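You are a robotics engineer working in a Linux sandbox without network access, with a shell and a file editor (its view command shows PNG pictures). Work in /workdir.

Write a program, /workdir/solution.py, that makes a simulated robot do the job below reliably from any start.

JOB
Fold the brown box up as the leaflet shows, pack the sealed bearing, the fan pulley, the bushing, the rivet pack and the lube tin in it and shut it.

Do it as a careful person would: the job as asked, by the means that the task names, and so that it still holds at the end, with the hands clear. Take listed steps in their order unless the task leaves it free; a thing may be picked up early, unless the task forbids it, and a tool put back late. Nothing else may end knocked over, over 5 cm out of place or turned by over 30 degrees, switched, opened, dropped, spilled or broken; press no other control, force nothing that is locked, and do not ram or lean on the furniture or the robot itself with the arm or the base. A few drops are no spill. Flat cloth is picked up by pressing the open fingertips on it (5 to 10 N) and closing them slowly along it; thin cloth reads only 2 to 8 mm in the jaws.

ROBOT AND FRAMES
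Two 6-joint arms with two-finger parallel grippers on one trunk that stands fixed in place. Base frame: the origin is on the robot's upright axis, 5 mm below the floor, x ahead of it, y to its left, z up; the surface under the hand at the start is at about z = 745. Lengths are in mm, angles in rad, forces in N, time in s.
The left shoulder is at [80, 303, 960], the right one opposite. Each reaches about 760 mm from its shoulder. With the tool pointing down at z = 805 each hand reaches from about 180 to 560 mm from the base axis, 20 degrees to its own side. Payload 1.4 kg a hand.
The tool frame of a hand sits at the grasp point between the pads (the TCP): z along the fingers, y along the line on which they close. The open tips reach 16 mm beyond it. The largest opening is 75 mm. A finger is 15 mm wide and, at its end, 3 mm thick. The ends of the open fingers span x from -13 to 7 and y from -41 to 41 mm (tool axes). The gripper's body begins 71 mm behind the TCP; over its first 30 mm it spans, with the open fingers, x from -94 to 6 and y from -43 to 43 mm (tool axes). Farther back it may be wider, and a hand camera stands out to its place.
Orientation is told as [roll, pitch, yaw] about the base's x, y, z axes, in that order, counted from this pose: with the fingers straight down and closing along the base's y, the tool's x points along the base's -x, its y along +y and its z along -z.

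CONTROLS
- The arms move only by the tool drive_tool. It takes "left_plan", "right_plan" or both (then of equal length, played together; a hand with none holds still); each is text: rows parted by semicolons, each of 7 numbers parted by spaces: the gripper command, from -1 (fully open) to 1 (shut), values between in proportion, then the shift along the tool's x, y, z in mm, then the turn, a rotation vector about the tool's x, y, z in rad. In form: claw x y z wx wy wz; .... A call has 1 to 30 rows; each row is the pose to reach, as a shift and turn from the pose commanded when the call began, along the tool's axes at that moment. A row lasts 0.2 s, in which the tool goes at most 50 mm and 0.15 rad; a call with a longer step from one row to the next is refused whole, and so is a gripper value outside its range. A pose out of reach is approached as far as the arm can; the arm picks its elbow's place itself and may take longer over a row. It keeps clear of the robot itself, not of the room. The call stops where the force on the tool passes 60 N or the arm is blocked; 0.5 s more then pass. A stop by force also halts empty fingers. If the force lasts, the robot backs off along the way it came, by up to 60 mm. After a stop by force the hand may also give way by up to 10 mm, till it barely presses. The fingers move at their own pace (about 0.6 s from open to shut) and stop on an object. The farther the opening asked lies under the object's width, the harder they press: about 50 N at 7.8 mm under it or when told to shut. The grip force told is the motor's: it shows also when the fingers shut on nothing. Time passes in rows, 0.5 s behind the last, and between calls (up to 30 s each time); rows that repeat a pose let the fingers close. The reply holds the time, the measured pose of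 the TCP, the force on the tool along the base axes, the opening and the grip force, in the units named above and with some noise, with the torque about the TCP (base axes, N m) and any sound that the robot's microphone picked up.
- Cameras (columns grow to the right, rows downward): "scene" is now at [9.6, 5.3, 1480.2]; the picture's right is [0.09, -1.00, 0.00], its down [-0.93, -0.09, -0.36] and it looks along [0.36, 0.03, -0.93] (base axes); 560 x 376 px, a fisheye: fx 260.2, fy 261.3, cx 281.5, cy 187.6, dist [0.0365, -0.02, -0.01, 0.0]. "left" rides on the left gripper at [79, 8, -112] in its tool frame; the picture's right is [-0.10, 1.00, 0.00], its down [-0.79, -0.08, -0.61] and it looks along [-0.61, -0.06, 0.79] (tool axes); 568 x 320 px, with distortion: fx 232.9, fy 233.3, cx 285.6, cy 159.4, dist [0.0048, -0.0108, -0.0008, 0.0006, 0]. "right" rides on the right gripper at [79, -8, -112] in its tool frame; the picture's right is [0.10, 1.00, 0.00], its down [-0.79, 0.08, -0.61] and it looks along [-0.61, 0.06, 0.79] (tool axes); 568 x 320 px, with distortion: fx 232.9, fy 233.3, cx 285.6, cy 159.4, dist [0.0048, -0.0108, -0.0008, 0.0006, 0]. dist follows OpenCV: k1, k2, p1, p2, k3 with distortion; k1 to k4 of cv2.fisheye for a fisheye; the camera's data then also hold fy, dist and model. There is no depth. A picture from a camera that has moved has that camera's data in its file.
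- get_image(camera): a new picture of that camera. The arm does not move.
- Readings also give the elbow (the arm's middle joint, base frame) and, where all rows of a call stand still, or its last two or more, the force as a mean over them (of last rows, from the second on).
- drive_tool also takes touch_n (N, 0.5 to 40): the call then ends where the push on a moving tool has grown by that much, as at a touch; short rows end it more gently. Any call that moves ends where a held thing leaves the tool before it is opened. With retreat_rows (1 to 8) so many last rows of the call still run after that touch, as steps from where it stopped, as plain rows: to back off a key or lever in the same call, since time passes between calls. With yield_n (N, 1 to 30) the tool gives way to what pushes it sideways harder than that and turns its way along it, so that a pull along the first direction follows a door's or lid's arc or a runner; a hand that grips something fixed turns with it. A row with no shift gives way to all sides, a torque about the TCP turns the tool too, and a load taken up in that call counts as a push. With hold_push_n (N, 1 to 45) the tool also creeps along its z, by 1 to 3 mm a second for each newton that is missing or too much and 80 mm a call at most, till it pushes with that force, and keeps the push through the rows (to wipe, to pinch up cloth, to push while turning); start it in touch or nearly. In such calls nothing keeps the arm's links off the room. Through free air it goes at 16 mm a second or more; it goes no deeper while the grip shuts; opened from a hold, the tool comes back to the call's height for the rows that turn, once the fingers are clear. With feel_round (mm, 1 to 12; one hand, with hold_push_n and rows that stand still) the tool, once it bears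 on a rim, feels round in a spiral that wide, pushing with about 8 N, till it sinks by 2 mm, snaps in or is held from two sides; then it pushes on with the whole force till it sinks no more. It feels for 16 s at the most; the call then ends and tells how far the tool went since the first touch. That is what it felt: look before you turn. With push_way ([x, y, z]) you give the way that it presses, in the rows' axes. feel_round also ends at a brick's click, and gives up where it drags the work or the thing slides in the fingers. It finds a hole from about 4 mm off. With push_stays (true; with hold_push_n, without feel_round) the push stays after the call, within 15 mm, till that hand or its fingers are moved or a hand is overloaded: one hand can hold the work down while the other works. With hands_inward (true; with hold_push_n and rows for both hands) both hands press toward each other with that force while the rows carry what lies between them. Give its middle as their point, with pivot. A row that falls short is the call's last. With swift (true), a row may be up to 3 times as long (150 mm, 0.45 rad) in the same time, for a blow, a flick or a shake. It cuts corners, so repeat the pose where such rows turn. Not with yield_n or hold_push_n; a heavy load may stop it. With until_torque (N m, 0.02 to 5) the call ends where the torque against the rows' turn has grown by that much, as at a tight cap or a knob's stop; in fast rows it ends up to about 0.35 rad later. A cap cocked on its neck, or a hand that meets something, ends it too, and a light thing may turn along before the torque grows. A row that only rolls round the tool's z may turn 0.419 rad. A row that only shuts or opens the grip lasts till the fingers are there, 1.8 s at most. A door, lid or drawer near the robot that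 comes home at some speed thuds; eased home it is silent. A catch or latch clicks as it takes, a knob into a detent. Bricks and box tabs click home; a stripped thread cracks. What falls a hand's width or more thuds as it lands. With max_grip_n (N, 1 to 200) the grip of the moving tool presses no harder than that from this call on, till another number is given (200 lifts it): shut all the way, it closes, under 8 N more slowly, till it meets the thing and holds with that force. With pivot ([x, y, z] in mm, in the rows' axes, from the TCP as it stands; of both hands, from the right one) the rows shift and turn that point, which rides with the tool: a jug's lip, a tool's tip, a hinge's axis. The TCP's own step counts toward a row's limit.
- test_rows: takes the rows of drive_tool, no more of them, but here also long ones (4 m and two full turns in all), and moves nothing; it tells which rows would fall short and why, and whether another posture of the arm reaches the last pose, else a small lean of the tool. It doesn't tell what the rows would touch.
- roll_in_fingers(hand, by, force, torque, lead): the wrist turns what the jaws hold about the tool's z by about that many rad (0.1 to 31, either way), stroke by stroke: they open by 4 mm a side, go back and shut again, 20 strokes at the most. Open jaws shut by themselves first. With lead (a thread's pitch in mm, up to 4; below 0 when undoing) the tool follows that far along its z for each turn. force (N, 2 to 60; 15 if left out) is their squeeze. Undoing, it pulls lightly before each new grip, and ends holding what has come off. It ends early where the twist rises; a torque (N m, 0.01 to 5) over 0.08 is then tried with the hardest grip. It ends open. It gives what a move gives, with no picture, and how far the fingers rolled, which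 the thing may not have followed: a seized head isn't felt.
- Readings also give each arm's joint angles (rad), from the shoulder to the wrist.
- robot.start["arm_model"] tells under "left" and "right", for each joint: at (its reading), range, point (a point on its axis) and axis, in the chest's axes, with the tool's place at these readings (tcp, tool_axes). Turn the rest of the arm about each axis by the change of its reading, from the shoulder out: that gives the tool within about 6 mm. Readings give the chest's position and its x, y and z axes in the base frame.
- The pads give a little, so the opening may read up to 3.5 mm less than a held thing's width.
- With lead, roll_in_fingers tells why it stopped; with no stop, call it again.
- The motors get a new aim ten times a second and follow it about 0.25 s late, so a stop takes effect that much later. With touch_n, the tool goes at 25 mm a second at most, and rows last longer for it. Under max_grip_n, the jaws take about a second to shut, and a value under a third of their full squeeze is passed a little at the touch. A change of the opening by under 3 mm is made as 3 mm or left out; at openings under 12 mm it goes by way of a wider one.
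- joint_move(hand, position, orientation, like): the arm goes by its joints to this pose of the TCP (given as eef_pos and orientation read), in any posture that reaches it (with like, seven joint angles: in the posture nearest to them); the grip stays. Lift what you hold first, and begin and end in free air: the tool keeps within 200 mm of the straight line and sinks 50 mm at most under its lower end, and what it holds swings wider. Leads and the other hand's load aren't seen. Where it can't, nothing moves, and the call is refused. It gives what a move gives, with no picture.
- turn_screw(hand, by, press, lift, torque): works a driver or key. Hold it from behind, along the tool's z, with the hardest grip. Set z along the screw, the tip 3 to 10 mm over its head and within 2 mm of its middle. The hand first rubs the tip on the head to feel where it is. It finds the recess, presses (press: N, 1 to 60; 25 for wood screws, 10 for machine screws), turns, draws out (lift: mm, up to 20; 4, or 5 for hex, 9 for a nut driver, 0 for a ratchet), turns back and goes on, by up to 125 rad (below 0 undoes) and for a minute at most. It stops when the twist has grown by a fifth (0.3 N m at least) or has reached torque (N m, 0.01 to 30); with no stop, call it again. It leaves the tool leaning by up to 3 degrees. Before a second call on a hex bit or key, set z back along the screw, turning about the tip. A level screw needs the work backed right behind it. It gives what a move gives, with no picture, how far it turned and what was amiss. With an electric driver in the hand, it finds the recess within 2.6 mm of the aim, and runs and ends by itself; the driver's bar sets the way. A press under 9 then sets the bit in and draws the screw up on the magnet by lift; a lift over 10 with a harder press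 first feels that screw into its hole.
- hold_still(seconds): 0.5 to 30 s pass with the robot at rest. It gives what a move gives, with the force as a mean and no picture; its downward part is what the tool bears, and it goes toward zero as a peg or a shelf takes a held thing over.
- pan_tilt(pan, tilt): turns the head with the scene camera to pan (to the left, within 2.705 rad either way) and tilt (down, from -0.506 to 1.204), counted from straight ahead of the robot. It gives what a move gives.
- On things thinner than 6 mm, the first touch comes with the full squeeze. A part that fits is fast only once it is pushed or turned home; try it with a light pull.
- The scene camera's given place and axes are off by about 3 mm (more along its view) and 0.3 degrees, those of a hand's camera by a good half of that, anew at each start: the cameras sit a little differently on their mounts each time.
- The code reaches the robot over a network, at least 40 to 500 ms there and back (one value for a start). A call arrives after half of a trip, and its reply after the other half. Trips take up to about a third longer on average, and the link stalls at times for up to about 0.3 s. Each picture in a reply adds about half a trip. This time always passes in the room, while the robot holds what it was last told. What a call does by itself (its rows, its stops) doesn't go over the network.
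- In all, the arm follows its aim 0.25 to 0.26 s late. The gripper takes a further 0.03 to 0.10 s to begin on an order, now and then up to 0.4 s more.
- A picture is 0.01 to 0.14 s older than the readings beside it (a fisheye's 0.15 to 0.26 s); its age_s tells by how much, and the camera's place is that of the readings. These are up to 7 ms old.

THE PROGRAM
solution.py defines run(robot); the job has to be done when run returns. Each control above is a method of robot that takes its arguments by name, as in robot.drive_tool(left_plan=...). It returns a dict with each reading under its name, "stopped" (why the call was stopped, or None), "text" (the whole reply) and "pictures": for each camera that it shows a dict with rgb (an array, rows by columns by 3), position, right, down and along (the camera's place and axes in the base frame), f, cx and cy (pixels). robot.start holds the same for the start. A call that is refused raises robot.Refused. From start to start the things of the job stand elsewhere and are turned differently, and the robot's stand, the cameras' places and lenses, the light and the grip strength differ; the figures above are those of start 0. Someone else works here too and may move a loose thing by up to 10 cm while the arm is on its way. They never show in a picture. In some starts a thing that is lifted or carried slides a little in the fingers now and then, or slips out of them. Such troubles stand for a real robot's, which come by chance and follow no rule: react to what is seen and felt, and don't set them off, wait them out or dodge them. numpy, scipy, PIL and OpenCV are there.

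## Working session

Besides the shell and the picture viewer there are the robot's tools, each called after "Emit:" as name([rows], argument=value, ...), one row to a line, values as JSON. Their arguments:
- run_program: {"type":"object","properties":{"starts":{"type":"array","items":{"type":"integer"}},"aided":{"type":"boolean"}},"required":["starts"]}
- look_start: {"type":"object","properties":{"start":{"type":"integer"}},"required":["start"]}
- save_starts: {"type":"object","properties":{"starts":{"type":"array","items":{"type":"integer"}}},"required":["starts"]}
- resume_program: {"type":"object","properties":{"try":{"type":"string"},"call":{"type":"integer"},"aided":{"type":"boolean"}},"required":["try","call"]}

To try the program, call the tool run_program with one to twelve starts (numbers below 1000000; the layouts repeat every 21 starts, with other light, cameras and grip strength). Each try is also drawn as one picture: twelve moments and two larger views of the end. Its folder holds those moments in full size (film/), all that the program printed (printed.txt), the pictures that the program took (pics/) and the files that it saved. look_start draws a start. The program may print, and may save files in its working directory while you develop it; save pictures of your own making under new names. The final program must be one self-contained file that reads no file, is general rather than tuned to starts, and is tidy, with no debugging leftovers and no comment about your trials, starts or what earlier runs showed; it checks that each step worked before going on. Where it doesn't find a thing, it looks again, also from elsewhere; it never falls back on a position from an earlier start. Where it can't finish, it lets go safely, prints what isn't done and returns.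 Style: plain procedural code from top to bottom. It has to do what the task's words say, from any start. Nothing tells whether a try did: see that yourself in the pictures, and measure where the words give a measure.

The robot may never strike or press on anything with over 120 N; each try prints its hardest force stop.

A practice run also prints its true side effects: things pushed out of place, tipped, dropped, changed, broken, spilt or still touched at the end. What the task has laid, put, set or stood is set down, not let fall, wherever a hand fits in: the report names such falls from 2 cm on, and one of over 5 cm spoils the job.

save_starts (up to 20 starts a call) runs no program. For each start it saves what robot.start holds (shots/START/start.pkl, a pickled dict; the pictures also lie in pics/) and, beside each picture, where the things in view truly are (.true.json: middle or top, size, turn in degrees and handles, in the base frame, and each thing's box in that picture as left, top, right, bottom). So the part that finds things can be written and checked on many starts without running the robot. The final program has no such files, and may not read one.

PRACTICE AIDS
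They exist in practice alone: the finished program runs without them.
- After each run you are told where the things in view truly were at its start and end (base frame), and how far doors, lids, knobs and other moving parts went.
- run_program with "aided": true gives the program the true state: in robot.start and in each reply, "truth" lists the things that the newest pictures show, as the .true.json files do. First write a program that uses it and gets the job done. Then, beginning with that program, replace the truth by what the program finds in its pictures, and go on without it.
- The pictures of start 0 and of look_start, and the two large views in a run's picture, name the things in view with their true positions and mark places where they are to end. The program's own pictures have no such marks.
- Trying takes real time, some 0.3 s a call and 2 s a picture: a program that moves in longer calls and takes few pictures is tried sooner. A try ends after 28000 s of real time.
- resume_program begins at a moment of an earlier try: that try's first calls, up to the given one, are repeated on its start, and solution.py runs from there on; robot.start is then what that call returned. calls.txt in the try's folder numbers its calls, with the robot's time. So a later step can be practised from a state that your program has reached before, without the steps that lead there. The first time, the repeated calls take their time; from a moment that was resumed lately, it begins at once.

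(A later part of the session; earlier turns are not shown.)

```bash
cd /workdir && cat src/i_work.py src/k_run.py
```

```text
# ---------------------------------------------------------------- placing the box and the hands

HOLD_GAP = 60.0
GOOD_RATING = 2.6
PITCHES = np.arange(-20, 41, 10) * DEG


def holding(spots, press):
    """The task of pressing both fingertips on flat card, at one of these places in the box frame."""
    def keys(x, y, heading, pitch):
        point = place(box_point(x, y, CARD / 2), hand_axes(blend(EX, EY, heading), pitch),
                      fingertip(0, pitch), HOLD_GAP, -press * EZ)
        return [shifted(point, 70 * EZ), shifted(point, 0), point]

    options = [(*spot, heading, pitch) for spot, heading, pitch
               in product(spots, np.arange(0, 360, 30) * DEG, vec(-20, 15, 35) * DEG)]
    return options, keys, lambda x, y, *_: spots[x, y]


def swept_blocks(arm, points):
    return [ball for p, R, _, _ in points for ball in arm_blocks(arm, true_joints_for(arm, p, R))]


def plan_hands(task, helping, moving, parts):
    """The best rating, arm and options for a task and for the other hand's task that helps it."""
    best = 0, None, None, None
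    for rating, arm, option in ranked(*task, blocks=parts, touched=card_blocks(moving), count=5):
        if not helping:
            return rating, arm, option, None
        if best[0] > rating - 0.1:
            break
        keys = task[1](*option)
        guarded = [ball for p, R, gap, force in keys
                   for ball in guard_blocks(arm, true_joints_for(arm, p, R), gap, force)]
        blocks = parts + card_blocks(flat_panels()) + swept_blocks(arm, keys)
        for second, _, help_option in ranked(*helping, [other(arm)], blocks, guarded=guarded):
            both = max(min(rating, second) + 0.2 * (rating + second - 6), 0.01)
            if both > best[0]:
                best = both, arm, option, help_option
    return best


def pose_change(start, end):
    return np.concatenate([(end - start)[..., :2], wrap(end - start)[..., 2:]], -1)


def pose_distance(start, end):
    return norm(pose_change(start, end) * [1, 0.7, 170])


def card_on_way(poses, count):
    """Points of the card at so many stages of a slide to each of these poses."""
    stages = world.x[POSE] + np.linspace(0, pose_change(world.x[POSE], poses), count)
    origin, R = box_pose()
    points = (card_points(world.x, SLAB_POINTS[::4], SLAB_PANEL[::4]) - origin) @ R
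    return points @ turn(EZ, -stages[..., 2]) + (stages * [1, 1, 0] + origin * EZ)[..., None, :]


def slide_effort():
    """What a slide costs; it is more trouble with a flat or a laden box."""
    return 3 if not upright_walls() else 1 if world.packed else 0.3


def reachable_poses(pull):
    """The present pose and those that the box can be slid to, each with a cost that pulls toward the work pose."""
    poses = world.work_pose + vec(*product(range(-150, 121, 25), range(-320, 321, 40), np.arange(-50, 51, 10) * DEG))
    points = card_on_way(poses, 4)
    room = distance(points, fixed_blocks()).min(-1)
    overhang = (off_table(points[-1]) * (points[-1, ..., 2] < table_height() + 6)).max(-1)
    steady = np.maximum(off_table(points[-1].mean(-2)), off_table(poses) + 30) < -70
    usable = (room.min(0) > np.minimum(room[0], 20) - 2) & (room[-1] > 20) & steady
    in_way = sum((norm(points[1:, usable] - world.parts[name].centre).min((0, 2)) < 52)
                 * (20 if name in world.unmovable else 0.1) for name in loose_parts())
    efforts = slide_effort() + np.maximum(overhang[usable] - 30, 0) / 150
    poses = np.vstack([world.x[POSE], poses[usable]])
    return poses, pull * pose_distance(poses, world.work_pose) / 200 + np.r_[0, in_way + efforts]


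def best_pose(tasks, rating_here, pull):
    """Where the box had best be for one hand's task or for both hands' tasks."""
    poses, costs = reachable_poses(pull)
    shapes = [(*stack([keys(*option) for option in options])[:2], vec(*[cost(*option) for option in options]))
              for options, keys, cost in tasks]

    def in_reach(pose, arm, p, R, option_costs):
        change, origin = pose_change(poses[0], pose), box_pose()[0]
        turning = turn(EZ, change[2])
        ease = joint_ease(arm, true_joints_for(arm, (p - origin) @ turning.T + origin + change * [1, 1, 0],
                                               turning @ R))
        return ((2 + np.minimum(ease, 1) - option_costs) * (ease > 0)).max()

    hopes, best, best_value, trials = GOOD_RATING - costs, poses[0], -9, 0
    while trials < 30 and hopes.max() > best_value + 0.02:
        k = hopes.argmax()
        reach = vec(*[[in_reach(poses[k], arm, *shape) for arm in world.arms] for shape in shapes])
        bound = np.minimum(reach[0], reach[1:, ::-1].min(0, initial=3)).max()
        if bound > 0 and bound - costs[k] < hopes[k] - 0.01:
            hopes[k] = bound - costs[k]
            continue
        if bound > 0:
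            move_box(poses[k])
            rating, trials = min(rating_here(), GOOD_RATING), trials + 1
            move_box(poses[0])
            if rating > 0 and rating - costs[k] > best_value:
                best, best_value = poses[k], rating - costs[k]
            hopes = np.minimum(hopes, max(rating, 1.5) + pose_distance(poses, poses[k]) / 60 - costs)
        hopes[k] = -np.inf
    return best


def upright_walls():
    return [name for name in WALLS if angle_of(name) > 70 * DEG]


def slide_box(pose):
    """Take the box to this x, y and yaw: by an upright wall or, while it has none, by pressing on its floor."""
    start, origin, walls = world.x[POSE], box_pose()[0].copy(), upright_walls()
    change = pose_change(start, pose)

    def at(option, share, held=True):
        wall, along, flip, pitch = option
        if walls:
            angle = angle_of(walls[wall])
            p, R, gap, force = crease_point(walls[wall], option[1:], 0, polar(26, angle), angle - 88 * DEG,
                                            0.0 if held else 26.0)
        else:
            p, R, gap, force = crease_point(WALLS[wall], option[1:], 0, (-100, CARD / 2), 0.0, 75.0, (0, -12 * held))
        turning = turn(EZ, share * change[2])
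        return origin + share * change * [1, 1, 0] + turning @ (p - origin), turning @ R, gap, force

    def keys(*option):
        return [shifted(at(option, 0, False), 55 * EZ)] + [at(option, share) for share in (0, 0.5, 1)]

    options = [(wall, *option) for wall in range(len(walls or WALLS)) for option in crease_options((-45, 0, 45))]
    arm, option = choose("slide the box", options, keys, lambda _, *option: crease_cost(*option),
                         blocks=part_blocks(*world.packed), touched=card_blocks(FRONT))
    travel(arm, keys(*option)[0])
    move(arm, at(option, 0, False), step=10, free=True)
    move(arm, at(option, 0), hold=4, max_grip_n=25)
    move(arm, *[at(option, share) for share in np.linspace(0, 1, 7)[1:]], step=10, hold=2, free=bool(walls))
    move(arm, at(option, 1, False), hold=3)
    move_box(start + change)
    move(arm, shifted(arm.aim, 40 * EZ), shifted(arm.aim, 70 * EZ, 75.0), step=12)
    leave(arm)


def place_box(tasks, rating_here, pull=1.0):
    for _ in range(4):
        pose = best_pose(tasks, rating_here, pull)
        if pose_distance(world.x[POSE], pose) < 8:
            break
        log("slide", pose * [1, 1, 1 / DEG])  # DEV
        if make_room([block(point, (0, 0, 0), pad=15) for point in card_on_way(pose, 4)[1:].reshape(-1, 3)]):
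            slide_box(pose)


def plan_work(what, task, helping=None, moving=()):
    """The arm and the options for a task and its helping task, with the parts that hinder them put aside."""
    unhindered, arm, option, _ = plan_hands(task, helping, moving, [])
    plan = plan_hands(task, helping, moving, part_blocks())
    if plan[0] < min(unhindered, GOOD_RATING) - 0.2:
        make_room(swept_blocks(arm, task[1](*option)))
        plan = plan_hands(task, helping, moving, part_blocks())
    if not plan[0]:
        raise Failed("the arms have no room to " + what)
    log("plan", what, plan[1].hand[0], np.round(plan[2], 1).tolist(), np.round(plan[3] or [], 1).tolist(), round(plan[0] - 2, 2))  # DEV
    return plan[1:]


def take_places(what, task, helping=None, moving=()):
    """Place the box for a task, put the helping hand in its place and bring the other to its start."""
    place_box([task, helping] if helping else [task], lambda: plan_hands(task, helping, moving, [])[0])
    arm, option, help_option = plan_work(what, task, helping, moving)
    if helping:
        first, *others = helping[1](*help_option)
        travel(other(arm), first)
        move(other(arm), *others)
    travel(arm, task[1](*option)[0])
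    look(arm)
    return arm, option


def work(arm, points, step=6.0, **options):
    """Follow a path while the holding hand leans against its sideways force."""
    path, holder = through(arm.aim, points, step), other(arm)
    p, R, gap, force = holder.aim
    leaning = [(p, R, gap, np.r_[-0.8 * point[3][:2], force[2:]]) for point in path]
    play_joints([track(arm, path), track(holder, leaning)], **options)
    arm.aim, holder.aim = path[-1], leaning[-1]


def bend(arm, points, stride=5):
    """Work along points a few at a time, and adjust their forces by how far the hand lags or leads."""
    effort = 1.0
    efforts = []  # DEV
    for first in range(0, len(points), stride):
        work(arm, [(p, R, gap, force * np.repeat((effort, 1), 3))
                   for p, R, gap, force in points[first:first + stride]], 9)
        q = true_joints(arm)
        push = joint_loads(arm, q, arm.aim[3])[1]
        lag = push @ (true_joints_for(arm, *arm.aim[:2]) - q) / (push @ (push / STIFFNESS) + 0.02)
        efforts.append("%.1f %s" % (effort * (1 + lag), trs(world.last)))  # DEV
        effort = np.clip(effort * (1 + 0.7 * lag), 0.4, 1.8)
    log(" | ".join(efforts))  # DEV


def leave(arm):
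    """Take both hands away from the box."""
    rest(arm)
    holder = other(arm)
    if not at_rest(holder):
        move(holder, shifted(holder.aim, 0), shifted(holder.aim, 70 * EZ), step=20)
        rest(holder)
    take_stock()


# ---------------------------------------------------------------- the job

def let_go():
    """Set down what a hand still holds, and take both hands out of the way."""
    for arm in world.arms:
        if not at_rest(arm):
            arm.aim, held, arm.load = here(arm), arm.load and arm.read_gap > 20, None
            if held:
                move(arm, shifted(arm.aim, (table_height() + 20 - arm.aim[0][2]) * EZ), step=5)
            grip(arm, min(arm.read_gap + 16, 75), 20)
            backs = [shifted(arm.aim, 45 * EZ - length * arm.aim[1][:, 2]) for length in (20, 60)]
            if arm.aim[0][2] < table_height() + 150:
                move(arm, max(backs, key=lambda point: min(joint_margin(arm, true_joints_for(arm, *point[:2])), 0.1)))
    doubt_all()
    for arm in sorted(world.arms, key=lambda arm: -arm.read_p[2]):
        rest(arm)


def achieve(what, done, action, tries=6):
    """Repeat an action till it is seen to have worked."""
    for _ in range(tries):
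        if done():
            return
        checkpoint(what)  # DEV
        try:
            action()
        except Failed as trouble:
            print("%s: %s" % (what, trouble))
            log("TROUBLE", trouble)  # DEV
            let_go()
            take_stock()
    if not done():
        raise Failed("could not " + what)


def fold(name, least, action):
    achieve("fold the " + name, lambda: angle_of(name) > least * DEG, action)


def fold_tray():
    world.work_pose[0] = 410
    for name in sorted(WALLS[:2], key=lambda name: -plan_hands(pinch_task(name, 48, 31 * DEG), None, (), [])[0]):
        fold(name, 72, lambda: fold_panel(name, 142 * DEG))
    for name in FRONT_EARS:
        fold(name, 70, lambda: fold_ear(name, 147 * DEG))
    for name in ("left back ear", "right back ear"):
        fold(name, 76, lambda: fold_ear(name, (110 if angle_of(name) < 40 * DEG else 162) * DEG))


def fold_front():
    world.work_pose[0] = 435
    achieve("lift the inner wall", lambda: angle_of(*FRONT) > 12 * DEG, lift_inner_wall)
    fold("front wall", 30, raise_front)
    achieve("lock the inner wall", lambda: world.locked and angle_of("front wall") > 75 * DEG, roll_hem, 9)


def fold_lid():
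    for name in ("left wing", "right wing"):
        fold(name, 84, lambda: fold_panel(name, 160 * DEG))
    fold("flap", 48, lambda: fold_panel("flap", 100 * DEG))
    achieve("lift the lid", lambda: angle_of("back wall", "lid") > 14 * DEG, lift_lid)
    achieve("raise the back wall", lambda: angle_of("back wall", "lid") > 42 * DEG, raise_back)


def pack(name):
    """Take a part one move toward its place in the box, which is slid aside if it stands in the way."""
    if not plan_packing(world.parts[name])[1]:
        middle = [(box_point(0, 0, CARD / 2), heading, 0) for heading in HEADINGS]
        place_box([grasp_task(middle, 15 * DEG, 60)], lambda: GOOD_RATING * bool(plan_packing(world.parts[name])[1]))
    action, plan = plan_packing(world.parts[name])
    if not plan:
        raise Failed("no hand gets at the " + name)
    log("pack", name, plan[0].hand[0], *[vec(*o) for o in plan[1:3]]) if action is transfer else log("drag", name, plan[0].hand[0], vec(*plan[1]))  # DEV
    action(world.parts[name], *plan)
    take_stock()


def pack_parts():
    world.work_pose += vec(-10, -20 * world.front_arm.side, 20 * DEG * world.front_arm.side)
    place_for_shutting(3)
    world.tray_ready = True
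    for name in sorted(PARTS, key=lambda name: (name != "bushing",
                                                -norm(world.parts[name].centre - world.front_arm.shoulder))):
        achieve("pack the " + name, lambda: name in world.packed, lambda: pack(name), 9)


def shut_box():
    achieve("shut the lid", lambda: angle_of("back wall", "lid") > 170 * DEG, shut_lid)


def run(robot):
    begin(robot)
    steps = [("finding the things", survey), ("folding the sides and ears", fold_tray),
             ("folding the front wall", fold_front), ("folding the back wall and lid", fold_lid),
             ("packing the parts", pack_parts), ("shutting the box", shut_box)]
    try:
        while steps:
            steps[0][1]()
            steps.pop(0)
    except (Failed, robot.Refused) as trouble:
        print("Stopped, %s. Not done: %s." % (trouble, ", ".join(name for name, _ in steps)))
        try:
            let_go()
        except (Failed, robot.Refused) as more:
            print("The hands are not fully clear:", more)
```

```bash
cd /workdir && cat exp.py; echo ------; cat exp_full.py; echo ------; cat dev.py; echo -----; cat stub.py; echo ----; cat ed.py; echo; cat strokes.py
```

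```text
import dev,os
from dev import *
def resume(rb,n=None):
    s=os.getcwd().split('start')[-1].split('_')[0]; d=sorted(glob.glob(f'{D}/runs/069_start{s}/ck_*'),key=lambda f:int(f.split('ck_')[1][:-4]))
    restore(rb,f'069_start{s}',n or int(d[0].split('ck_')[1][:-4]))
def run(rb):
    resume(rb); world.edge_push=2.; dev.LOGF=None
    dev.place_box=lambda *a,**k:0
    for name,w,roll in (('left side',48,31),('right side',48,31),('wall top',53,42),('left wing',39,31),('right wing',39,31),('flap',40,31)):
        task=pinch_task(name,w,roll*DEG)
        if plan_hands(task,None,(),part_blocks())[0]<2.1: continue
        arm,option=take_places(name,task)
        for k in range(3):
            r=pinch(arm,name,option,w,0,140*DEG,roll*DEG,True)
            expect(name,.4*r); look(arm)
            if r or world.edge_push==11 and k: break
        rest(arm)
------
import dev
from dev import *
def run(rb): dev.run(rb); checkpoint('end')
------
import glob,os,pickle
D=os.path.dirname(os.path.abspath(__file__))
for f in sorted(glob.glob(D+'/src/*.py')): exec(compile(open(f).read(),f,'exec'))
np.set_printoptions(suppress=True,precision=1,linewidth=200)
SH={'left side':'Ls','right side':'Rs','left front ear':'Lfe','right front ear':'Rfe','left back ear':'Lbe','right back ear':'Rbe','front wall':'F','wall top':'T','inner wall':'I','back wall':'B','lid':'Lid','lid flap':'Fl','left lid wing':'Lw','right lid wing':'Rw'}
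MY={v:k.replace('lid flap','flap').replace('lid wing','wing') for k,v in SH.items()}
def tr(r):
    o={}
    for t in r.get('truth',[]):
        if 'now' in t and t['name'][10:] in SH: o[SH[t['name'][10:]]]=t['now']
        if t['name']=='brown box': o['box']=(*t['centre'],t['yaw'],t['tilt'])
    return o
_seen={}
def trs(r,all=False):
    o=[]
    for k,v in sorted(tr(r).items()):
        v=tuple(int(a) for a in v) if k=='box' else round(v)
        if all or np.abs(np.subtract(_seen.get(k,0),v)).max()>(2 if k=='box' else 1): o.append(f'{k}={v}'.replace(' ','')); _seen[k]=v
    return ' '.join(o)
LOGF=None
def out(*a):
    t=' '.join(' '.join(str(v).split()).replace('[ ','[').replace(', ',',') for v in a)
    if LOGF: LOGF.write(t+'\n'); LOGF.flush()
    else: print(t)
log=lambda *a:out(*[np.array(v) if isinstance(v,list) and v and isinstance(v[0],np.floating) else v for v in a])
def show(a,tag='',t=vec(7,0,16)):
    p,R=tool_pose(a); c,Rb=box_pose()
    I=lambda v:','.join('%d'%round(x) for x in v)
    out(' ',tag,'tip',I(Rb.T@(p+R@t-c)),'F',I(Rb.T@np.array(world.last.get(a.hand+'_contact_force',[0,0,0]))),trs(world.last))
import zlib
def dump(): return zlib.compress(pickle.dumps({k:v for k,v in vars(world).items() if k not in('robot','last')}),1)
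def undump(b): world.full_strokes=[]; vars(world).setdefault('edge_push',6.); vars(world).setdefault('locked',False); vars(world).update(pickle.loads(zlib.decompress(b) if b[0]==0x78 else b))
def checkpoint(what):
    if LOGF: open(f'ck_{world.robot.n}.pkl','wb').write(dump())
    out('##',world.robot.n,what,'t%d'%world.robot.t)
def restore(rb,run,n):
    undump(open(glob.glob(f'{D}/runs/{run}*/ck_{n}.pkl')[0],'rb').read()); world.robot=rb; rb.n=n
def snapshot(): return {'world':dump()}
def overlay(view,k=2):
    im=cv2.resize(view.picture['rgb'][...,::-1],None,fx=k,fy=k,interpolation=cv2.INTER_CUBIC)
    cs,_=cv2.findContours(cv2.resize(np.uint8(view.hidden>0),None,fx=k,fy=k),cv2.RETR_LIST,cv2.CHAIN_APPROX_NONE); cv2.drawContours(im,cs,-1,(255,0,255),1)
    e=getattr(view,'edges',None) or visible_edges(view,world.x,camera_pose(view,world.x)); off=getattr(view,'offset',np.zeros(len(e.panel)))
    for p,o,b in zip(e.pixels,off,e.beyond):
        cv2.circle(im,tuple(np.int32(((p+.5)*k-.5)*16)),12,(0,255,0) if abs(o)<1.2 else (0,0,255) if np.isfinite(o) else (255,255,0) if b>=0 else (0,255,255),-1,cv2.LINE_AA,4)
    return im[::-1,::-1].copy() if view.arm else im
def sheet(ims,n=2,f='v/a.png'):
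    h=max(i.shape[0] for i in ims); w=max(i.shape[1] for i in ims); ims=[np.pad(i,((0,h-i.shape[0]),(0,w-i.shape[1]),(0,0))) for i in ims]
    while len(ims)%n: ims.append(ims[0]*0)
    cv2.imwrite(f,np.vstack([np.hstack(ims[i:i+n]) for i in range(0,len(ims),n)]))
def why(task,arms=None,blocks=(),touched=None):
    keys=stack([task[1](*o) for o in task[0]]); p,R,gap,force=keys
    touched=(card_blocks() if touched is None else touched)+[table_block()]
    for a in arms or world.arms:
        q=true_joints_for(a,p,R); m=joint_margin(a,q); c=clearance(a,q,gap,fixed_blocks()+list(blocks),touched)
        push=joint_loads(a,q,force)[1]; s=strain(a,q,push); am=joint_margin(a,q+push/STIFFNESS)
        k=np.argmax(np.minimum.reduce([(m-.05)/.2,(c-2)/20,(1.25-s)/.25,(am-.04)/.15]).min(1)); print(a.hand,np.round(task[0][k],2).tolist(),'jm',m[k].round(2).tolist(),'cl',c[k].round(),'strain',s[k].round(2).tolist(),'aim',am[k].round(2).tolist())

TRUE={}; THINGS={}; FRESH={}; world.clicks=0
def note_truth(r):
    t=tr(r); TRUE.update(t); THINGS.update({t['name']:t for t in r.get('truth',[])})
    if r.get('pictures'): FRESH.update(t)
    else: FRESH.clear()
def part_error(p): return 'err %s'%(p.centre[:2]-THINGS[p.name]['centre'][:2]).round() if p.name in THINGS else ''
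_est={}
def compare(q):
    o=[]
    for k,n in MY.items():
        g=round(world.x[crease(n)]/DEG); t=round(FRESH[k]) if k in FRESH else None; g0,t0=_est.get(k,(0,0))
        if abs(g-g0)>2 or t is not None and abs(t-t0)>3: o.append(f'{k}{g}'+(f'({t})' if t is not None and abs(t-g)>2 else '')); _est[k]=g,t0 if t is None else t
    p=world.x[POSE]*[1,1,1/DEG]
    if np.abs(p-_est.get('p',0)).max()>4: o.append('@%d,%d,%d'%tuple(p.round())); _est['p']=p
    if 'box' in FRESH:
        v=FRESH['box']; e=np.r_[world.x[BOX][:3]-v[:3],wrap(world.x[BOX][3]-v[3]*DEG)/DEG]
        if np.abs(e-_est.get('e',99)).max()>3.5: o.append('err%d,%d,%d,%d'%tuple(e.round())); _est['e']=e
    if o or q<.8: out(' L%d'%world.robot.n,'%.2f'%q,*o)
def state(run,n):
    """offline: the world as it was at the last picture up to call n"""
    import rec
    L=rec.load(glob.glob(D+'/runs/'+run+'*')[0])
    undump([x[3] for x in L[1:] if 'world' in x[3] and x[3]['n']<=n][-1]['world']); return L
def patch():
    """older pickles lack the furniture"""
    if hasattr(world,'furniture'):
        old=bool(world.furniture); del world.furniture; R=turn(EZ,0.03)
        world.table=block((540,0,table_height()),(360,620,.1),R) if old else block((600,0,table_height()),(300,500,.1))
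        foot=vec(650,30,table_height()); world.walls=[]; world.table_warmth=-.1
        world.leaflet=[block(foot + R @ vec(87, 0, 125), (153, 222, 3), R @ turn(EY, -55 * DEG)),block(foot + R @ vec(140, 0, 50), (70, 215, 50), R)]*old
        for a in world.arms: a.table_warmth=-.1
def plan_view(tag='',extra=()):
    k=.26; im=np.full((270,380,3),255,np.uint8); P=lambda p:np.int32(np.stack([190-k*p[...,1],265-k*p[...,0]],-1)*16)
    def rect(b,c,t=1): cv2.polylines(im,[P(b[:3]+(vec((1,1,0),(1,-1,0),(-1,-1,0),(-1,1,0))*b[3:6])@b[7:].reshape(3,3).T)],True,c,t,cv2.LINE_AA,4)
    rect(world.table,(200,120,0)); rect(PLINTH,(0,0,0)); [rect(b,(120,120,120)) for b in world.leaflet[:1]]
    for a in world.arms: cv2.circle(im,tuple(P(a.shoulder)),int(480*k*16),(200,255,200),1,cv2.LINE_AA,4)
    for x,c in [(world.x,(40,100,180))]+[(e,(0,170,0)) for e in extra]:
        for n,it in PANELS.items(): cv2.polylines(im,[P(np.array([panel_point(n,p,x) for p in it.outline]))],True,c,1,cv2.LINE_AA,4)
    for n,p in world.parts.items(): cv2.circle(im,tuple(P(p.centre)),int(p.size[0]/2*k*16),{'s':(130,130,130),'f':(0,0,0),'b':(0,180,220),'r':(0,0,255),'l':(255,0,0)}[n[0]],-1,cv2.LINE_AA,4)
    cv2.putText(im,str(tag),(3,14),0,.5,(0,0,0)); im[0]=im[:,0]=0
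    return im
def restore_at(rb,run,n):
    """the world at any call of an earlier run"""
    import rec
    for name,k,r,note in rec.load(glob.glob(D+'/runs/'+run+'*')[0])[1:]:
        if note['n']>n: break
        if 'world' in note: undump(note['world'])
        for arm in getattr(world,'arms',[]):
            if 'left_eef_pos' in r: read_arm(arm,r)
            if arm.hand+'_plan' in k:
                row=np.array(k[arm.hand+'_plan'].split(';')[-1].split(),float); p,R=chain(arm,arm.command)[:2]
                arm.command=solve_joints(arm,p+R@row[1:4],R@rot(row[4:])); arm.gap=37.5*(1-row[0])
    world.robot=rb; rb.n=n; world.last=rb.start
    for arm in world.arms: arm.aim=here(arm)
def tips(a,tag=''):
    p,R=tool_pose(a); c,Rb=box_pose(); I=lambda v:','.join('%.0f'%x for x in v)
    t=[Rb.T@(p+R@vec(1+6*np.sign(-R[2,0]),s*a.read_gap/2,16)-c) for s in(-1,1)]
    out(tag,*['%s,%.1f'%(I(v[:2]),v[2]) for v in t],'gap',a.read_gap,a.read_grip,'F',I(Rb.T@world.last.get(a.hand+'_contact_force',np.zeros(3))),'T',I(100*Rb.T@world.last.get(a.hand+'_wrist_torque',np.zeros(3))),trs(world.last))
def hem_state(arm,tag):
    t=tr(world.last); p,R=tool_pose(arm); c,Rb=box_pose()
    out(' ',tag,'tip',(Rb.T@(p+R@vec(-5,0,16)-c)+[0,91.5,0]).round(),'rail',(Rb.T@(p+R@RAIL-c)+[0,91.5,0]).round(),'gap',arm.read_gap,arm.read_grip,'F',(Rb.T@world.last.get(arm.hand+'_contact_force',np.zeros(3))).round(),[t.get(k) for k in('F','T','I','Ls')],t.get('box'))

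def panel_point(name, point, x=None):
    shift, R = panel_frames(world.x if x is None else x)[name]
    return shift + world.x[SIZE] * R @ point
-----
import sys,traceback
sys.path.insert(0,'/workdir')
import rec, exp, dev
def run(robot):
    dev.LOGF=open('log.txt','w')
    try: exp.run(rec.Rec(robot))
    except Exception as e:
        t=('EXC',repr(e),[f'{f.name}:{f.lineno}' for f in traceback.extract_tb(e.__traceback__)[1:]]); print(*t); dev.out(*t)
----
def sub(f,*pairs):
    import glob
    f=f if '.' in f else glob.glob('/workdir/src/'+f+'*.py')[0]
    s=open(f).read()
    for a,b in zip(pairs[::2],pairs[1::2]):
        assert a in s,(f,a); s=s.replace(a,b)
    open(f,'w').write(s)
def cut(f,a,b,new):
    """replace from a up to (not including) b"""
    import glob
    f=f if '.' in f else glob.glob('/workdir/src/'+f+'*.py')[0]
    s=open(f).read(); i=s.index(a); j=s.index(b,i+1) if b else len(s)
    open(f,'w').write(s[:i]+new+s[j:])

"""strokes.py RUN..: per panel, the true angle of each stroke (e=edge stroke) and the inner tip's inward drift"""
import sys,glob,re
H={'left side':(0,-101.5),'right side':(0,101.5),'inner wall':(1,-139.5),'left wing':(0,-96.5),'right wing':(0,96.5),'flap':(1,312.6)}
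K={'left side':'Ls','right side':'Rs','inner wall':'I','left wing':'Lw','right wing':'Rw','flap':'Fl'}
for d in sorted(sum([glob.glob(f'runs/{a}*') for a in sys.argv[1:]],[])):
    o=[];name=None;T={};e=''
    for l in open(d+'/log.txt'):
        w=l.split()
        if not w: continue
        T.update(re.findall(r'(\w+)=(-?\d+)',l))
        if w[0]=='##':
            n=' '.join(w[4:-1])
            if n in H and w[2]!='lock' and n!=name: name=n; o.append('|'+K[n])
        if w[0]=='edge': e='e'
        if w[0]=='pinch':
            tip=[int(v) for v in w[w.index('tip')+1].split(',')]; k,h=H[name]; drift=(h-tip[k])*(1 if h>0 else -1)-int(w[1])
            a=int(T.get(K[name],0))+(int(T.get('T',0)) if K[name]=='I' else 0)
            o.append('%s%d'%(e,a)+('(%d)'%drift if abs(drift)>9 else '')); e=''
    print(d[5:8]+d[14:],*o)
```

```bash
cd /workdir && ls runs | tail -12; for d in runs/072*; do echo $d; cut -c1-170 $d/log.txt; done; cat tips.py
```

```text
068_start48
069_start42
069_start44
069_start46
069_start47
069_start48
069_start51
069_start52
069_start55
070_start46
071_start44
072_start42
runs/072_start42
"""fingertip places in the box frame for logged calls: tips.py RUN a:b (call numbers)"""
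import sys,glob,rec
from dev import *
d=sorted(glob.glob(f'runs/{sys.argv[1]}*'))[-1]; L=rec.load(d)
I=lambda v:','.join('%.0f'%x for x in v)
for rng in sys.argv[2:]:
  a,b=[int(v) for v in rng.split(':')]
  for n,k,r,note in L[1:]:
    i=note['n']
    if i>b: break
    if 'world' in note: undump(note['world'])
    for arm in getattr(world,'arms',[]):
        if 'left_eef_pos' in r: read_arm(arm,r)
        if arm.hand+'_plan' in k:
            rows=k[arm.hand+'_plan'].split(';'); row=np.array(rows[-1].split(),float); p,R=chain(arm,arm.command)[:2]
            arm.command=solve_joints(arm,p+R@row[1:4],R@rot(row[4:]))
            if i<a: continue
            p,R=tool_pose(arm); c,Rb=box_pose(); t=[Rb.T@(p+R@vec(1+6*np.sign(-R[2,0]),s*arm.read_gap/2,16)-c) for s in(-1,1)]
            print(i,arm.hand[0],len(rows),*['%s,%.1f'%(I(v[:2]),v[2]) for v in t],'gap',arm.read_gap,arm.read_grip,'F',I(Rb.T@r[arm.hand+'_contact_force']),'lead',I(Rb.T@(chain(arm,arm.command)[0]-arm.read_p)),trs(r))
    if n=='get_image' and i>=a: print(i,'look',k['camera'],world.x[BOX][:3],trs(r))
```

```bash
cd /workdir && cat src/b_arm.py; sed -n '/^def fingertip/,/^def ranked/p' src/d_room.py
```

```text
# ---------------------------------------------------------------- arm model

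JOINTS = [0, 1, 3, 4, 5, 6]
SHOULDER = vec(60, 300, 0)                              # the left one, from the chest
SHOULDER_OUT, UPPER_ARM, FOREARM, FOREARM_BEND, WRIST = 20, 264, 252.2, 0.2402, 74
WRIST_TO_TCP = vec(44, 0, 166.3)
LINK_MASS = vec(0.1, 1.4, 1.0, 0.45, 0.35, 0.9)
STIFFNESS = vec(80, 80, 80, 10, 10, 10)                 # N m per rad of command lead
FRICTION = vec(7, 5, 9, 13, 17, 12) * 1e-3              # lead that sets an unloaded joint moving
LOAD_FRICTION = vec(2, 2.4, 2.2, 12, 12, 12) * 1e-3     # more lead per N m of load
LASH_TORQUE = vec(0.3, 0.3, 0.3, 0.1, 0.1, 0.1)
NO_FORCE = np.zeros(6)                                  # a force, and the tool point it acts at

# An arm's calibration: joint zeros, flex, backlash, shoulder shift and tilt, camera mount.
ZERO, FLEX, LASH, SHIFT, TILT, MOUNT = (slice(0, 6), slice(6, 12), slice(12, 18), slice(18, 21),
                                        slice(21, 24), slice(24, 30))
CAL_MEAN = np.r_[np.zeros(6), -1e-3 * vec(1, 1, 1, 5, 5, 5), np.full(6, -1e-3), np.zeros(12)]
CAL_SPREAD = np.r_[vec(20, 20, 20, 45, 45, 45) * 1e-3, vec(0.5, 0.5, 0.6, 3, 3, 3) * 1e-3,
                   np.full(6, 1e-3), 12, 10, 8, 0.015, 0.015, 1e-4, 1.8, 1.8, 2.0, np.full(3, 0.004)]


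def make_arm(start, hand, first_index):
    side = 1 if hand == "left" else -1
    arm = SimpleNamespace(
        hand=hand, side=side, cal=slice(first_index, first_index + len(CAL_MEAN)),
        shoulder=np.array(start["chest position"]) + SHOULDER * [1, side, 1],
        limits=np.array(start["arm_model"][hand]["range"])[JOINTS],
        extra=np.zeros((2, 6)), gap=75.0, way=np.zeros(6), load=None)
    arm.limits[1, 0] = -0.58                            # farther back, the upper arm meets the trunk
    read_arm(arm, start)
    arm.command = arm.q.copy()
    return arm


def chain(arm, q):
    """Nominal tool position and axes, joint points and joint axes."""
    q1, q2, q3, q4, q5, q6 = np.moveaxis(q, -1, 0)
    out, across = blend(EX, EY, -arm.side * q1), blend(EY, -EX, -arm.side * q1)
    shoulder = arm.shoulder + SHOULDER_OUT * out
    elbow = shoulder + UPPER_ARM * blend(EZ, out, q2)
    wrist = elbow + FOREARM * blend(EZ, out, q2 + q3 - FOREARM_BEND)
    ahead = blend(EZ, out, q2 + q3 + q4)
    under = cross(across, ahead)
    hand = wrist + WRIST * ahead
    z = blend(ahead, across, arm.side * (q5 - np.pi / 2))
    x = blend(under, cross(z, under), -arm.side * q6)
    R = np.stack([x, cross(z, x), z], -1)
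    points = np.stack([arm.shoulder + 0 * out, shoulder, elbow, wrist, hand - 58 * under, hand], -2)
    axes = np.stack([0 * out - arm.side * EZ, across, across, across, -arm.side * under,
                     -arm.side * z], -2)
    return hand + R @ WRIST_TO_TCP, R, points, axes


def solve_joints(arm, p, R):
    """Nominal inverse kinematics; a pose beyond the reach gives an elbow bent the wrong way."""
    hand = p - R @ WRIST_TO_TCP - arm.shoulder
    heading = np.arctan2(hand[..., 1], hand[..., 0])
    out, across = blend(EX, EY, heading), blend(EY, -EX, heading)
    x, z = R[..., 0], R[..., 2]
    slope = np.pi - np.arctan2(dot(z, out), -z[..., 2])
    ahead = blend(EZ, out, slope)
    under = cross(across, ahead)
    wrist = hand - WRIST * ahead - SHOULDER_OUT * out
    cosine = (dot(wrist, wrist) - UPPER_ARM ** 2 - FOREARM ** 2) / (2 * UPPER_ARM * FOREARM)
    bend = np.arccos(np.clip(cosine, -1, 1)) - np.maximum(cosine - 1, 0)
    q2 = np.arctan2(dot(wrist, out), wrist[..., 2]) \
        - np.arctan2(FOREARM * np.sin(bend), UPPER_ARM + FOREARM * np.cos(bend))
    q3 = bend + FOREARM_BEND
    return np.stack([-arm.side * heading, q2, q3, slope - q2 - q3,
                     np.pi / 2 + arm.side * np.arcsin(np.clip(dot(z, across), -1, 1)),
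                     -arm.side * np.arctan2(dot(x, cross(z, under)), dot(x, under))], -1)


def joint_loads(arm, q, force=NO_FORCE):
    """Motor torques that bear the arm's weight, and those that exert a force at the fingertips."""
    p, R, points, axes = chain(arm, q)
    centres = (points[..., [1, 1, 2, 5, 5, 5], :] + points[..., [1, 2, 3, 5, 5, 5], :]) / 2
    centres[..., 5, :] += R @ vec(12, 0, 45)
    outer = np.triu(np.ones((6, 6))) * LINK_MASS
    weight = 9.81e-3 * cross(axes, outer @ centres - outer.sum(1)[:, None] * points)[..., 2]
    contact = (p + apply(R, force[..., 3:]))[..., None, :]
    return weight, 1e-3 * dot(cross(axes, contact - points), force[..., None, :3])


def strain(arm, q, push):
    """How near a push comes to the command lead at which the robot takes the arm for blocked."""
    lead = push / STIFFNESS
    return np.maximum(np.abs(lead).max(-1) / 0.29, norm(chain(arm, q + lead)[0] - chain(arm, q)[0]) / 160)


def joint_error(cal, torque):
    """True minus read joint angles."""
    return cal[..., ZERO] + cal[..., FLEX] * torque + cal[..., LASH] * np.tanh(torque / LASH_TORQUE)


def true_chain(arm, q, cal=None):
    """Tool position, tool axes and joint points in the room, for true joint angles."""
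    cal = world.x[arm.cal] if cal is None else cal
    p, R, points, _ = chain(arm, q)
    tilt, origin = rot(cal[..., TILT]), arm.shoulder + cal[..., SHIFT]
    return (apply(tilt, p - arm.shoulder) + origin, tilt @ R,
            (points - arm.shoulder) @ inverse(tilt) + origin[..., None, :])


def true_joints_for(arm, p, R):
    cal = world.x[arm.cal]
    back = rot(-cal[TILT])
    return solve_joints(arm, apply(back, p - cal[SHIFT] - arm.shoulder) + arm.shoulder, back @ R)


def motor_torque(arm):
    return joint_loads(arm, arm.q)[0] + STIFFNESS * (arm.command - arm.q)


def true_joints(arm):
    return arm.q + joint_error(world.x[arm.cal], motor_torque(arm))


def tool_pose(arm):
    return true_chain(arm, true_joints(arm))[:2]


def tool_point(arm, point):
    p, R = tool_pose(arm)
    return p + R @ point


def read_arm(arm, reply):
    arm.read_p = np.array(reply[arm.hand + "_eef_pos"])
    arm.read_R = Rotation.from_euler("xyz", reply[arm.hand + "_orientation"]).as_matrix() @ TOOL_DOWN
    arm.q = solve_joints(arm, arm.read_p, arm.read_R)
    arm.read_gap = reply[arm.hand + "_finger_gap"]
    arm.read_grip = reply[arm.hand + "_grip_force"]
```

```bash
cd /workdir && cat src/d_room.py; for d in runs/070* runs/071* runs/072*; do echo $d; cut -c1-150 $d/printed.txt | grep -v '^ L'; done
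```

```text
# ---------------------------------------------------------------- clearance

# Balls that cover a finger (y counted from its pad) and the rest of a hand, in the tool frame.
FINGER_BALLS = vec((1, 2, 11, 5), (1, 5, -8, 6), (-20, 5, -10, 6), (-2, 9, -32, 9), (-22, 9, -32, 9),
                   (-44, 9, -35, 9), (-6, 17, -60, 13), (-44, 17, -60, 13), (-80, 17, -66, 13))
HAND_BALLS = vec(*[(x, y, -89, 20) for x in (-13, -44, -75) for y in (-24, 24)],
                 (-44, 0, -122, 35), (12, 0, -125, 18), (48, 0, -125, 14), (88, 0, -120, 26))
LINK_BALLS = [(5, 5, 0, 38), (4, 4, 0, 38), (3, 4, 0.5, 40), (3, 3, 0, 42), (2, 3, 0.75, 48), (2, 3, 0.5, 55),
              (2, 3, 0.25, 55), (2, 2, 0, 55), (1, 2, 0.6, 50)]
FINGER_COUNT = 2 * len(FINGER_BALLS)
BALL_RADII = np.r_[FINGER_BALLS[:, 3], FINGER_BALLS[:, 3], HAND_BALLS[:, 3], vec(*LINK_BALLS)[:, 3]]
# The robot keeps its two arms' commanded poses about this far apart; it does not count the cameras.
GUARD_RADII = BALL_RADII + np.r_[np.full(FINGER_COUNT + 8, 8), -80, -80, 10, 0, 0, 10, 25, 30, 30, 25, 10]


def block(centre, half, R=np.eye(3), pad=0.0):
    return np.r_[centre, half, pad, R.ravel()]


PLINTH = block((0, 0, 820), (160, 410, 73))
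BODY_BLOCKS = [block((0, 0, 700), (160, 422, 193), pad=8), block((0, 0, 1200), (60, 70, 400), pad=20)]


def arm_balls(arm, q, gap, cal=None):
    p, R, points = true_chain(arm, q, cal)
    finger = FINGER_BALLS[:, :3] + EY * (gap + 0 * q[..., 0])[..., None, None] / 2
    hand = np.concatenate([finger, finger * [1, -1, 1], 0 * finger[..., :1, :] + HAND_BALLS[:, :3]], -2)
    links = np.stack([points[..., a, :] * (1 - t) + points[..., b, :] * t for a, b, t, _ in LINK_BALLS], -2)
    return np.concatenate([hand @ inverse(R) + p[..., None, :], links], -2)


def card_blocks(but=()):
    blocks = []
    for name, (shift, R) in panel_frames(world.x).items():
        outline = world.x[SIZE] * PANELS[name].outline
        low, high = outline.min(0), outline.max(0)
        if name not in but:
            blocks.append(block(shift + R @ (low + high) / 2, (high - low + CARD * EZ) / 2, R))
    return blocks


def flat_panels():
    return [name for name, (_, R) in panel_frames(world.x).items() if R[2, 2] > 0.99]


def table_height():
    return world.x[BOX][2] - CARD / 2


def table_block():
    return block((0, 0, table_height() - 200), (2000, 2000, 200))


def off_table(points):
    """How far these points are beyond the table's edge; negative if they are over the table."""
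    return (np.abs((points - world.table[:3]) @ world.table[7:].reshape(3, 3)) - world.table[3:6])[..., :2].max(-1)


def part_blocks(*but):
    """Blocks for the parts; a round one takes three."""
    return [block(part.centre, part.size / 2 * shape, turn(EZ, part.yaw + angle * DEG))
            for part in world.parts.values() if part.name not in but
            for shape, angle in ([(1, 0)] if part.size[0] > part.size[1] else
                                 product([(0.93, 0.53, 1)], (0, 60, 120)))]


def fixed_blocks():
    return BODY_BLOCKS + world.leaflet + world.walls


def other(arm):
    return world.arms[arm is world.arms[0]]


def arm_blocks(arm, q=None, margin=15):
    balls = arm_balls(arm, true_joints(arm) if q is None else q, arm.gap)
    return [block(centre, (0, 0, 0), pad=radius + margin) for centre, radius in zip(balls, BALL_RADII)]


def guard_blocks(arm, q, gap, force):
    balls = arm_balls(arm, q + joint_loads(arm, q, force)[1] / STIFFNESS, gap)
    return [block(centre, (0, 0, 0), pad=radius) for centre, radius in zip(balls, GUARD_RADII)]


def distance(points, blocks):
    """How far each point is from the nearest block."""
    nearest = np.full(points.shape[:-1], 1e4)
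    for item in blocks:
        over = np.abs((points - item[:3]) @ item[7:].reshape(3, 3)) - item[3:6]
        outside = np.maximum(over, 0)
        depth = np.minimum(np.maximum(np.maximum(over[..., 0], over[..., 1]), over[..., 2]), 0)
        nearest = np.minimum(nearest, np.sqrt(np.einsum("...i,...i", outside, outside)) + depth - item[6])
    return nearest


def clearance(arm, q, gap, blocks, touched=()):
    """The least room around an arm. Its fingers may meet the touched blocks."""
    balls = arm_balls(arm, q, gap)
    as_read = arm_balls(arm, q - world.x[arm.cal][ZERO], gap, 0 * CAL_MEAN)
    room = np.minimum(distance(balls, blocks), distance(as_read, BODY_BLOCKS))
    room[..., FINGER_COUNT:] = np.minimum(room[..., FINGER_COUNT:],
                                          distance(balls[..., FINGER_COUNT:, :], touched))
    return (room - BALL_RADII).min(-1)


def joint_margin(arm, q):
    """The least angle left to a joint's stop; 150 mm of spare reach count as one rad."""
    read = q - world.x[arm.cal][ZERO]
    low = np.maximum(arm.limits[:, 0], [-2, -2, 0, -2, 0.15, -3])
    high = np.minimum(arm.limits[:, 1], [2, 3, 3, 2, np.pi - 0.15, 3])
    bend = q[..., 2] - FOREARM_BEND
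    spare = (UPPER_ARM + FOREARM) * bend * np.abs(bend) / 8
    return np.minimum(np.minimum(read - low, high - read).min(-1), spare / 150)


def stack(paths):
    """Paths of equal length as arrays of positions, axes, gaps and forces."""
    return [np.array([[point[k] for point in path] for path in paths], float) for k in range(4)]


def joint_ease(arm, q):
    """From 1 up, these paths keep well off the joints' stops; under 0, they are unusable."""
    jumps = np.abs(np.diff(q, axis=-2)).max((-1, -2), initial=0) > 2.2
    return np.where(jumps, -1, (joint_margin(arm, q).min(-1) - 0.05) / 0.2)


def rate(arm, keys, costs, blocks, touched, guarded, keep=60):
    """Rate stacked key poses by their room at the joints and around the arm; under 0 is unusable."""
    p, R, gap, force = keys
    q = true_joints_for(arm, p, R)
    ease = joint_ease(arm, q)
    rating = np.full(ease.shape, -1.0)
    order = np.argsort(costs - np.minimum(ease, 1), kind="stable")
    order = order[ease[order] > 0]
    for first in range(0, len(order), keep):
        some = order[first:first + keep]
        if rating.max() >= min(ease[some[0]], 1) - costs[some[0]] + 2:
            break
        push = joint_loads(arm, q[some], force[some])[1]
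        aim = q[some] + push / STIFFNESS
        worst = np.minimum.reduce([
            np.interp(strain(arm, q[some], push).max(-1), (1, 1.22, 1.55, 2), (1, 0.12, 0, -1)),
            ease[some], (joint_margin(arm, aim).min(-1) - 0.04) / 0.15,
            (clearance(arm, q[some], gap[some], blocks, touched).min(-1) - 2) / 20,
            clearance(arm, aim, gap[some], BODY_BLOCKS).min(-1) / 10,
            np.where(force[some, :, 2] < -10, -off_table(p[some]) / 30 - 1.2, 1).min(-1)])
        apart = (distance(arm_balls(arm, aim, gap[some]), guarded) - GUARD_RADII).min((-1, -2))
        merit = np.minimum(worst, 1) + np.minimum(apart / 40 - 1, 0) - costs[some]
        rating[some] = np.where(worst > 0, np.maximum(merit + 2, 0.01), -1)
    return rating


def ranked(options, keys_of, cost_of, arms=None, blocks=(), touched=None, guarded=(), count=1):
    """Each arm's best (rating, arm, option) for a motion whose key poses depend on the option."""
    keys, costs = stack([keys_of(*option) for option in options]), vec(*[cost_of(*o) for o in options])
    touched = (card_blocks() if touched is None else touched) + [table_block()]
    found = []
    for arm in arms or world.arms:
        rating = rate(arm, keys, costs, fixed_blocks() + list(blocks), touched, guarded)
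        found += [(rating[k], arm, options[k]) for k in np.argsort(-rating)[:count] if rating[k] > 0]
    return sorted(found, key=lambda item: -item[0])


def choose(what, *arguments, **options):
    found = ranked(*arguments, **options)
    if not found:
        raise Failed("no arm has room to " + what)
    log("choose", what, found[0][1].hand[0], np.round(found[0][2], 1).tolist(), round(found[0][0] - 2, 2))  # DEV
    return found[0][1:]


runs/070_start46
plan left side r [25.0,-1.0,0.3] [] 0.44
L54 0.92 @468,-85,140 err8,4,2,0
 edge 2 [66.9 56.9 0. ] tip -86,32,0 F -3,-1,31 box=(461,-89,745,140,0)
 pinch 19 [66.9 52.6 0. -4.5] want 0 tip -87,32,4 F -2,-1,25 
 edge 6 [66.9 56.9 0. ] tip -85,32,0 F -6,-2,30 
 pinch 19 [66.9 52.6 0. -2.7] want 0 tip -86,31,5 F -3,-1,25 
plan right side r [0.0,1.0,0.2] [] 0.99
 edge 11 [64.7 58.9 15.6] tip 86,2,-1 F 12,1,42 Rs=22
 pinch 19 [64.7 51.5 5. -8.4] want 43 tip 92,-1,2 F 10,0,26 Rs=42
L85 0.88 Rs12(17)
plan wall top l [-25.0,1.0,0.3] [] 0.62
 edge 11 [64.7 57.7 10.2] tip 25,-131,1 F -3,-7,26 I=9 Rs=17 T=9
 pinch 14 [64.7 48. 0.1 -11.1] want 0 tip 24,-137,2 F -1,-6,19 T=2
L98 0.84 I0(9) @463,-90,141
 edge 11 [61.6 54.2 8.4] tip 23,-130,1 F -2,-8,27 I=20 T=8 box=(455,-96,745,141,0)
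 pinch 14 [61.6 45.6 6.5 -3.3] want 52 tip 22,-128,2 F 1,-6,19 I=45 T=14 box=(448,-102,745,140,0)
L107 0.84 T12(2) I0(19) @455,-98,140
plan left wing r [0.0,-1.0,0.0] [] 0.88
 edge 11 [66.9 62. 21.1] tip -68,236,3 F -12,-3,44 Lw=24
 pinch 28 [66.9 47.6 0. -2.4] want 0 tip -71,238,3 F -7,-2,27 Lw=10
L120 0.86 Lw-1(10)
 edge 11 [66.9 58.1 12.2] tip -70,238,3 F -11,-2,44 Lw=25
 pinch 28 [66.9 49.5 0.1 -4.1] want 0 tip -73,239,3 F -10,1,23 Lw=18
L129 0.86 Lw14(18) @451,-99,140 err3,2,2,1
runs/071_start44
plan left side l [0.0,-1.0,0.2] [] 0.99
L52 0.90 @454,56,34 err9,-2,1,1
 edge 2 [63.8 52.6 12.4] tip -96,4,-4 F -5,1,31 Ls=18 box=(445,57,748,33,0)
 pinch 19 [63.8 45.1 6.5 -20.2] want 43 tip -104,1,0 F -6,0,31 Ls=36
L61 0.89 Ls11
plan right side l [-25.0,1.0,0.3] [] 0.54
 edge 2 [64. 49.4 0.1] tip 94,29,-4 F 4,-2,28 Ls=13
 pinch 19 [64. 45. 0.1 -12.5] want 0 tip 95,28,1 F 5,-2,23 
 edge 6 [66.9 52.6 0.1] tip 90,28,-3 F 7,-1,27 
 pinch 19 [66.9 48.1 0. -8.9] want 0 tip 91,27,1 F 6,-2,22 
plan wall top r [0.0,-1.0,0.3] [] 0.93
 edge 11 [64.6 53.9 12.5] tip -2,-133,-3 F 3,-9,28 I=9 T=9
 pinch 14 [64.6 46. 11. -14.5] want 52 tip 0,-140,2 F 0,-8,18 I=39
L96 0.88 T16(0) I0(15)
plan right wing l [0.0,1.0,0.2] [] 0.99
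 edge 11 [66.9 50.9 0.1] tip 71,240,-2 F 10,-1,34 box=(442,59,748,33,0)
 pinch 28 [66.9 41.9 0. -5. ] want 0 tip 73,239,1 F 8,-2,19 
 edge 11 [66.9 51.1 0. ] tip 69,238,-2 F 9,0,33 
 pinch 28 [66.9 42.1 0.1 -3.3] want 0 tip 71,238,1 F 7,-1,22 
plan flap l [25.0,1.0,0.0] [] 0.39
L122 0.87 @447,58,32
 edge 11 [66.9 55.9 12.1] tip 30,295,1 F -1,10,30 Fl=24
 pinch 27 [66.9 43.2 0.1 -11.4] want 28 tip 31,297,2 F -1,8,16 Fl=7
L131 0.86 Fl12(7) err4,-1,1,-1
runs/072_start42
plan left side r [-25.0,-1.0,0.5] [] 0.57
L57 0.94 @445,-245,20 err3,-2,1,0
 edge 2 [60.2 50.4 19.3] tip -104,-21,-2 F -2,-1,30 Ls=19 box=(436,-245,746,20,0)
 pinch 19 [60.2 43.2 20.3 -23.2] want 43 tip -107,-21,3 F -5,0,21 Ls=36 box=(439,-244,746,20,0)
L67 0.94 Ls16(12) @452,-239,21
plan right side r [0.0,1.0,0.2] [] 0.37
 edge 2 [66.2 54.2 5.4] tip 93,0,-4 F 4,0,31 Ls=12 Rs=18 box=(451,-237,746,22,0)
 pinch 19 [66.2 46.3 0. -9.3] want 28 tip 92,0,0 F 3,0,20 Rs=7 box=(442,-239,746,21,0)
L80 0.94 Rs10(7) @441,-239,21
plan wall top r [0.0,-1.0,0.2] [] 0.99
 edge 2 [66.2 56.4 19.9] tip -1,-133,-3 F 0,-3,30 I=10 T=9 box=(440,-242,746,21,0)
 pinch 14 [66.2 46.6 1.5 -3.3] want 28 tip 1,-128,1 F 0,-2,26 I=34 T=12 box=(436,-228,746,20,0)
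L93 0.94 T13(0) I0(12) @436,-228,20
plan right wing l [0.0,1.0,0.2] [] 0.99
 edge 2 [66.9 56.2 19.2] tip 79,243,-3 F 4,-1,30 Rw=23
 pinch 28 [66.9 42.5 0. -12.8] want 28 tip 82,243,-1 F 4,-2,28 Rw=7
POOR 0.69
L106 0.86 Ls10 Rbe-4(0) Lid-4(0) Lw5(0) Rw10(7) @431,-229,21 err0,2,1,-1
plan flap r [25.0,1.0,0.2] [] 0.48
 edge 2 [65.8 50.9 0. ] tip 24,289,-5 F 1,5,34 box=(430,-227,746,22,0)
 pinch 27 [65.8 41.8 0. -3.8] want 0 tip 22,289,-4 F 1,3,31 
L119 0.87 Fl5(0)
 edge 6 [66.9 65.5 29.1] tip 16,246,-5 F 1,8,36 Fl=6 box=(446,-266,746,23,0)
 pinch 27 [66.9 43.4 0.2 35.4] want 28 tip 16,247,-4 F 0,0,34 Fl=0
L128 0.88 Fl9(0) @444,-226,22
```

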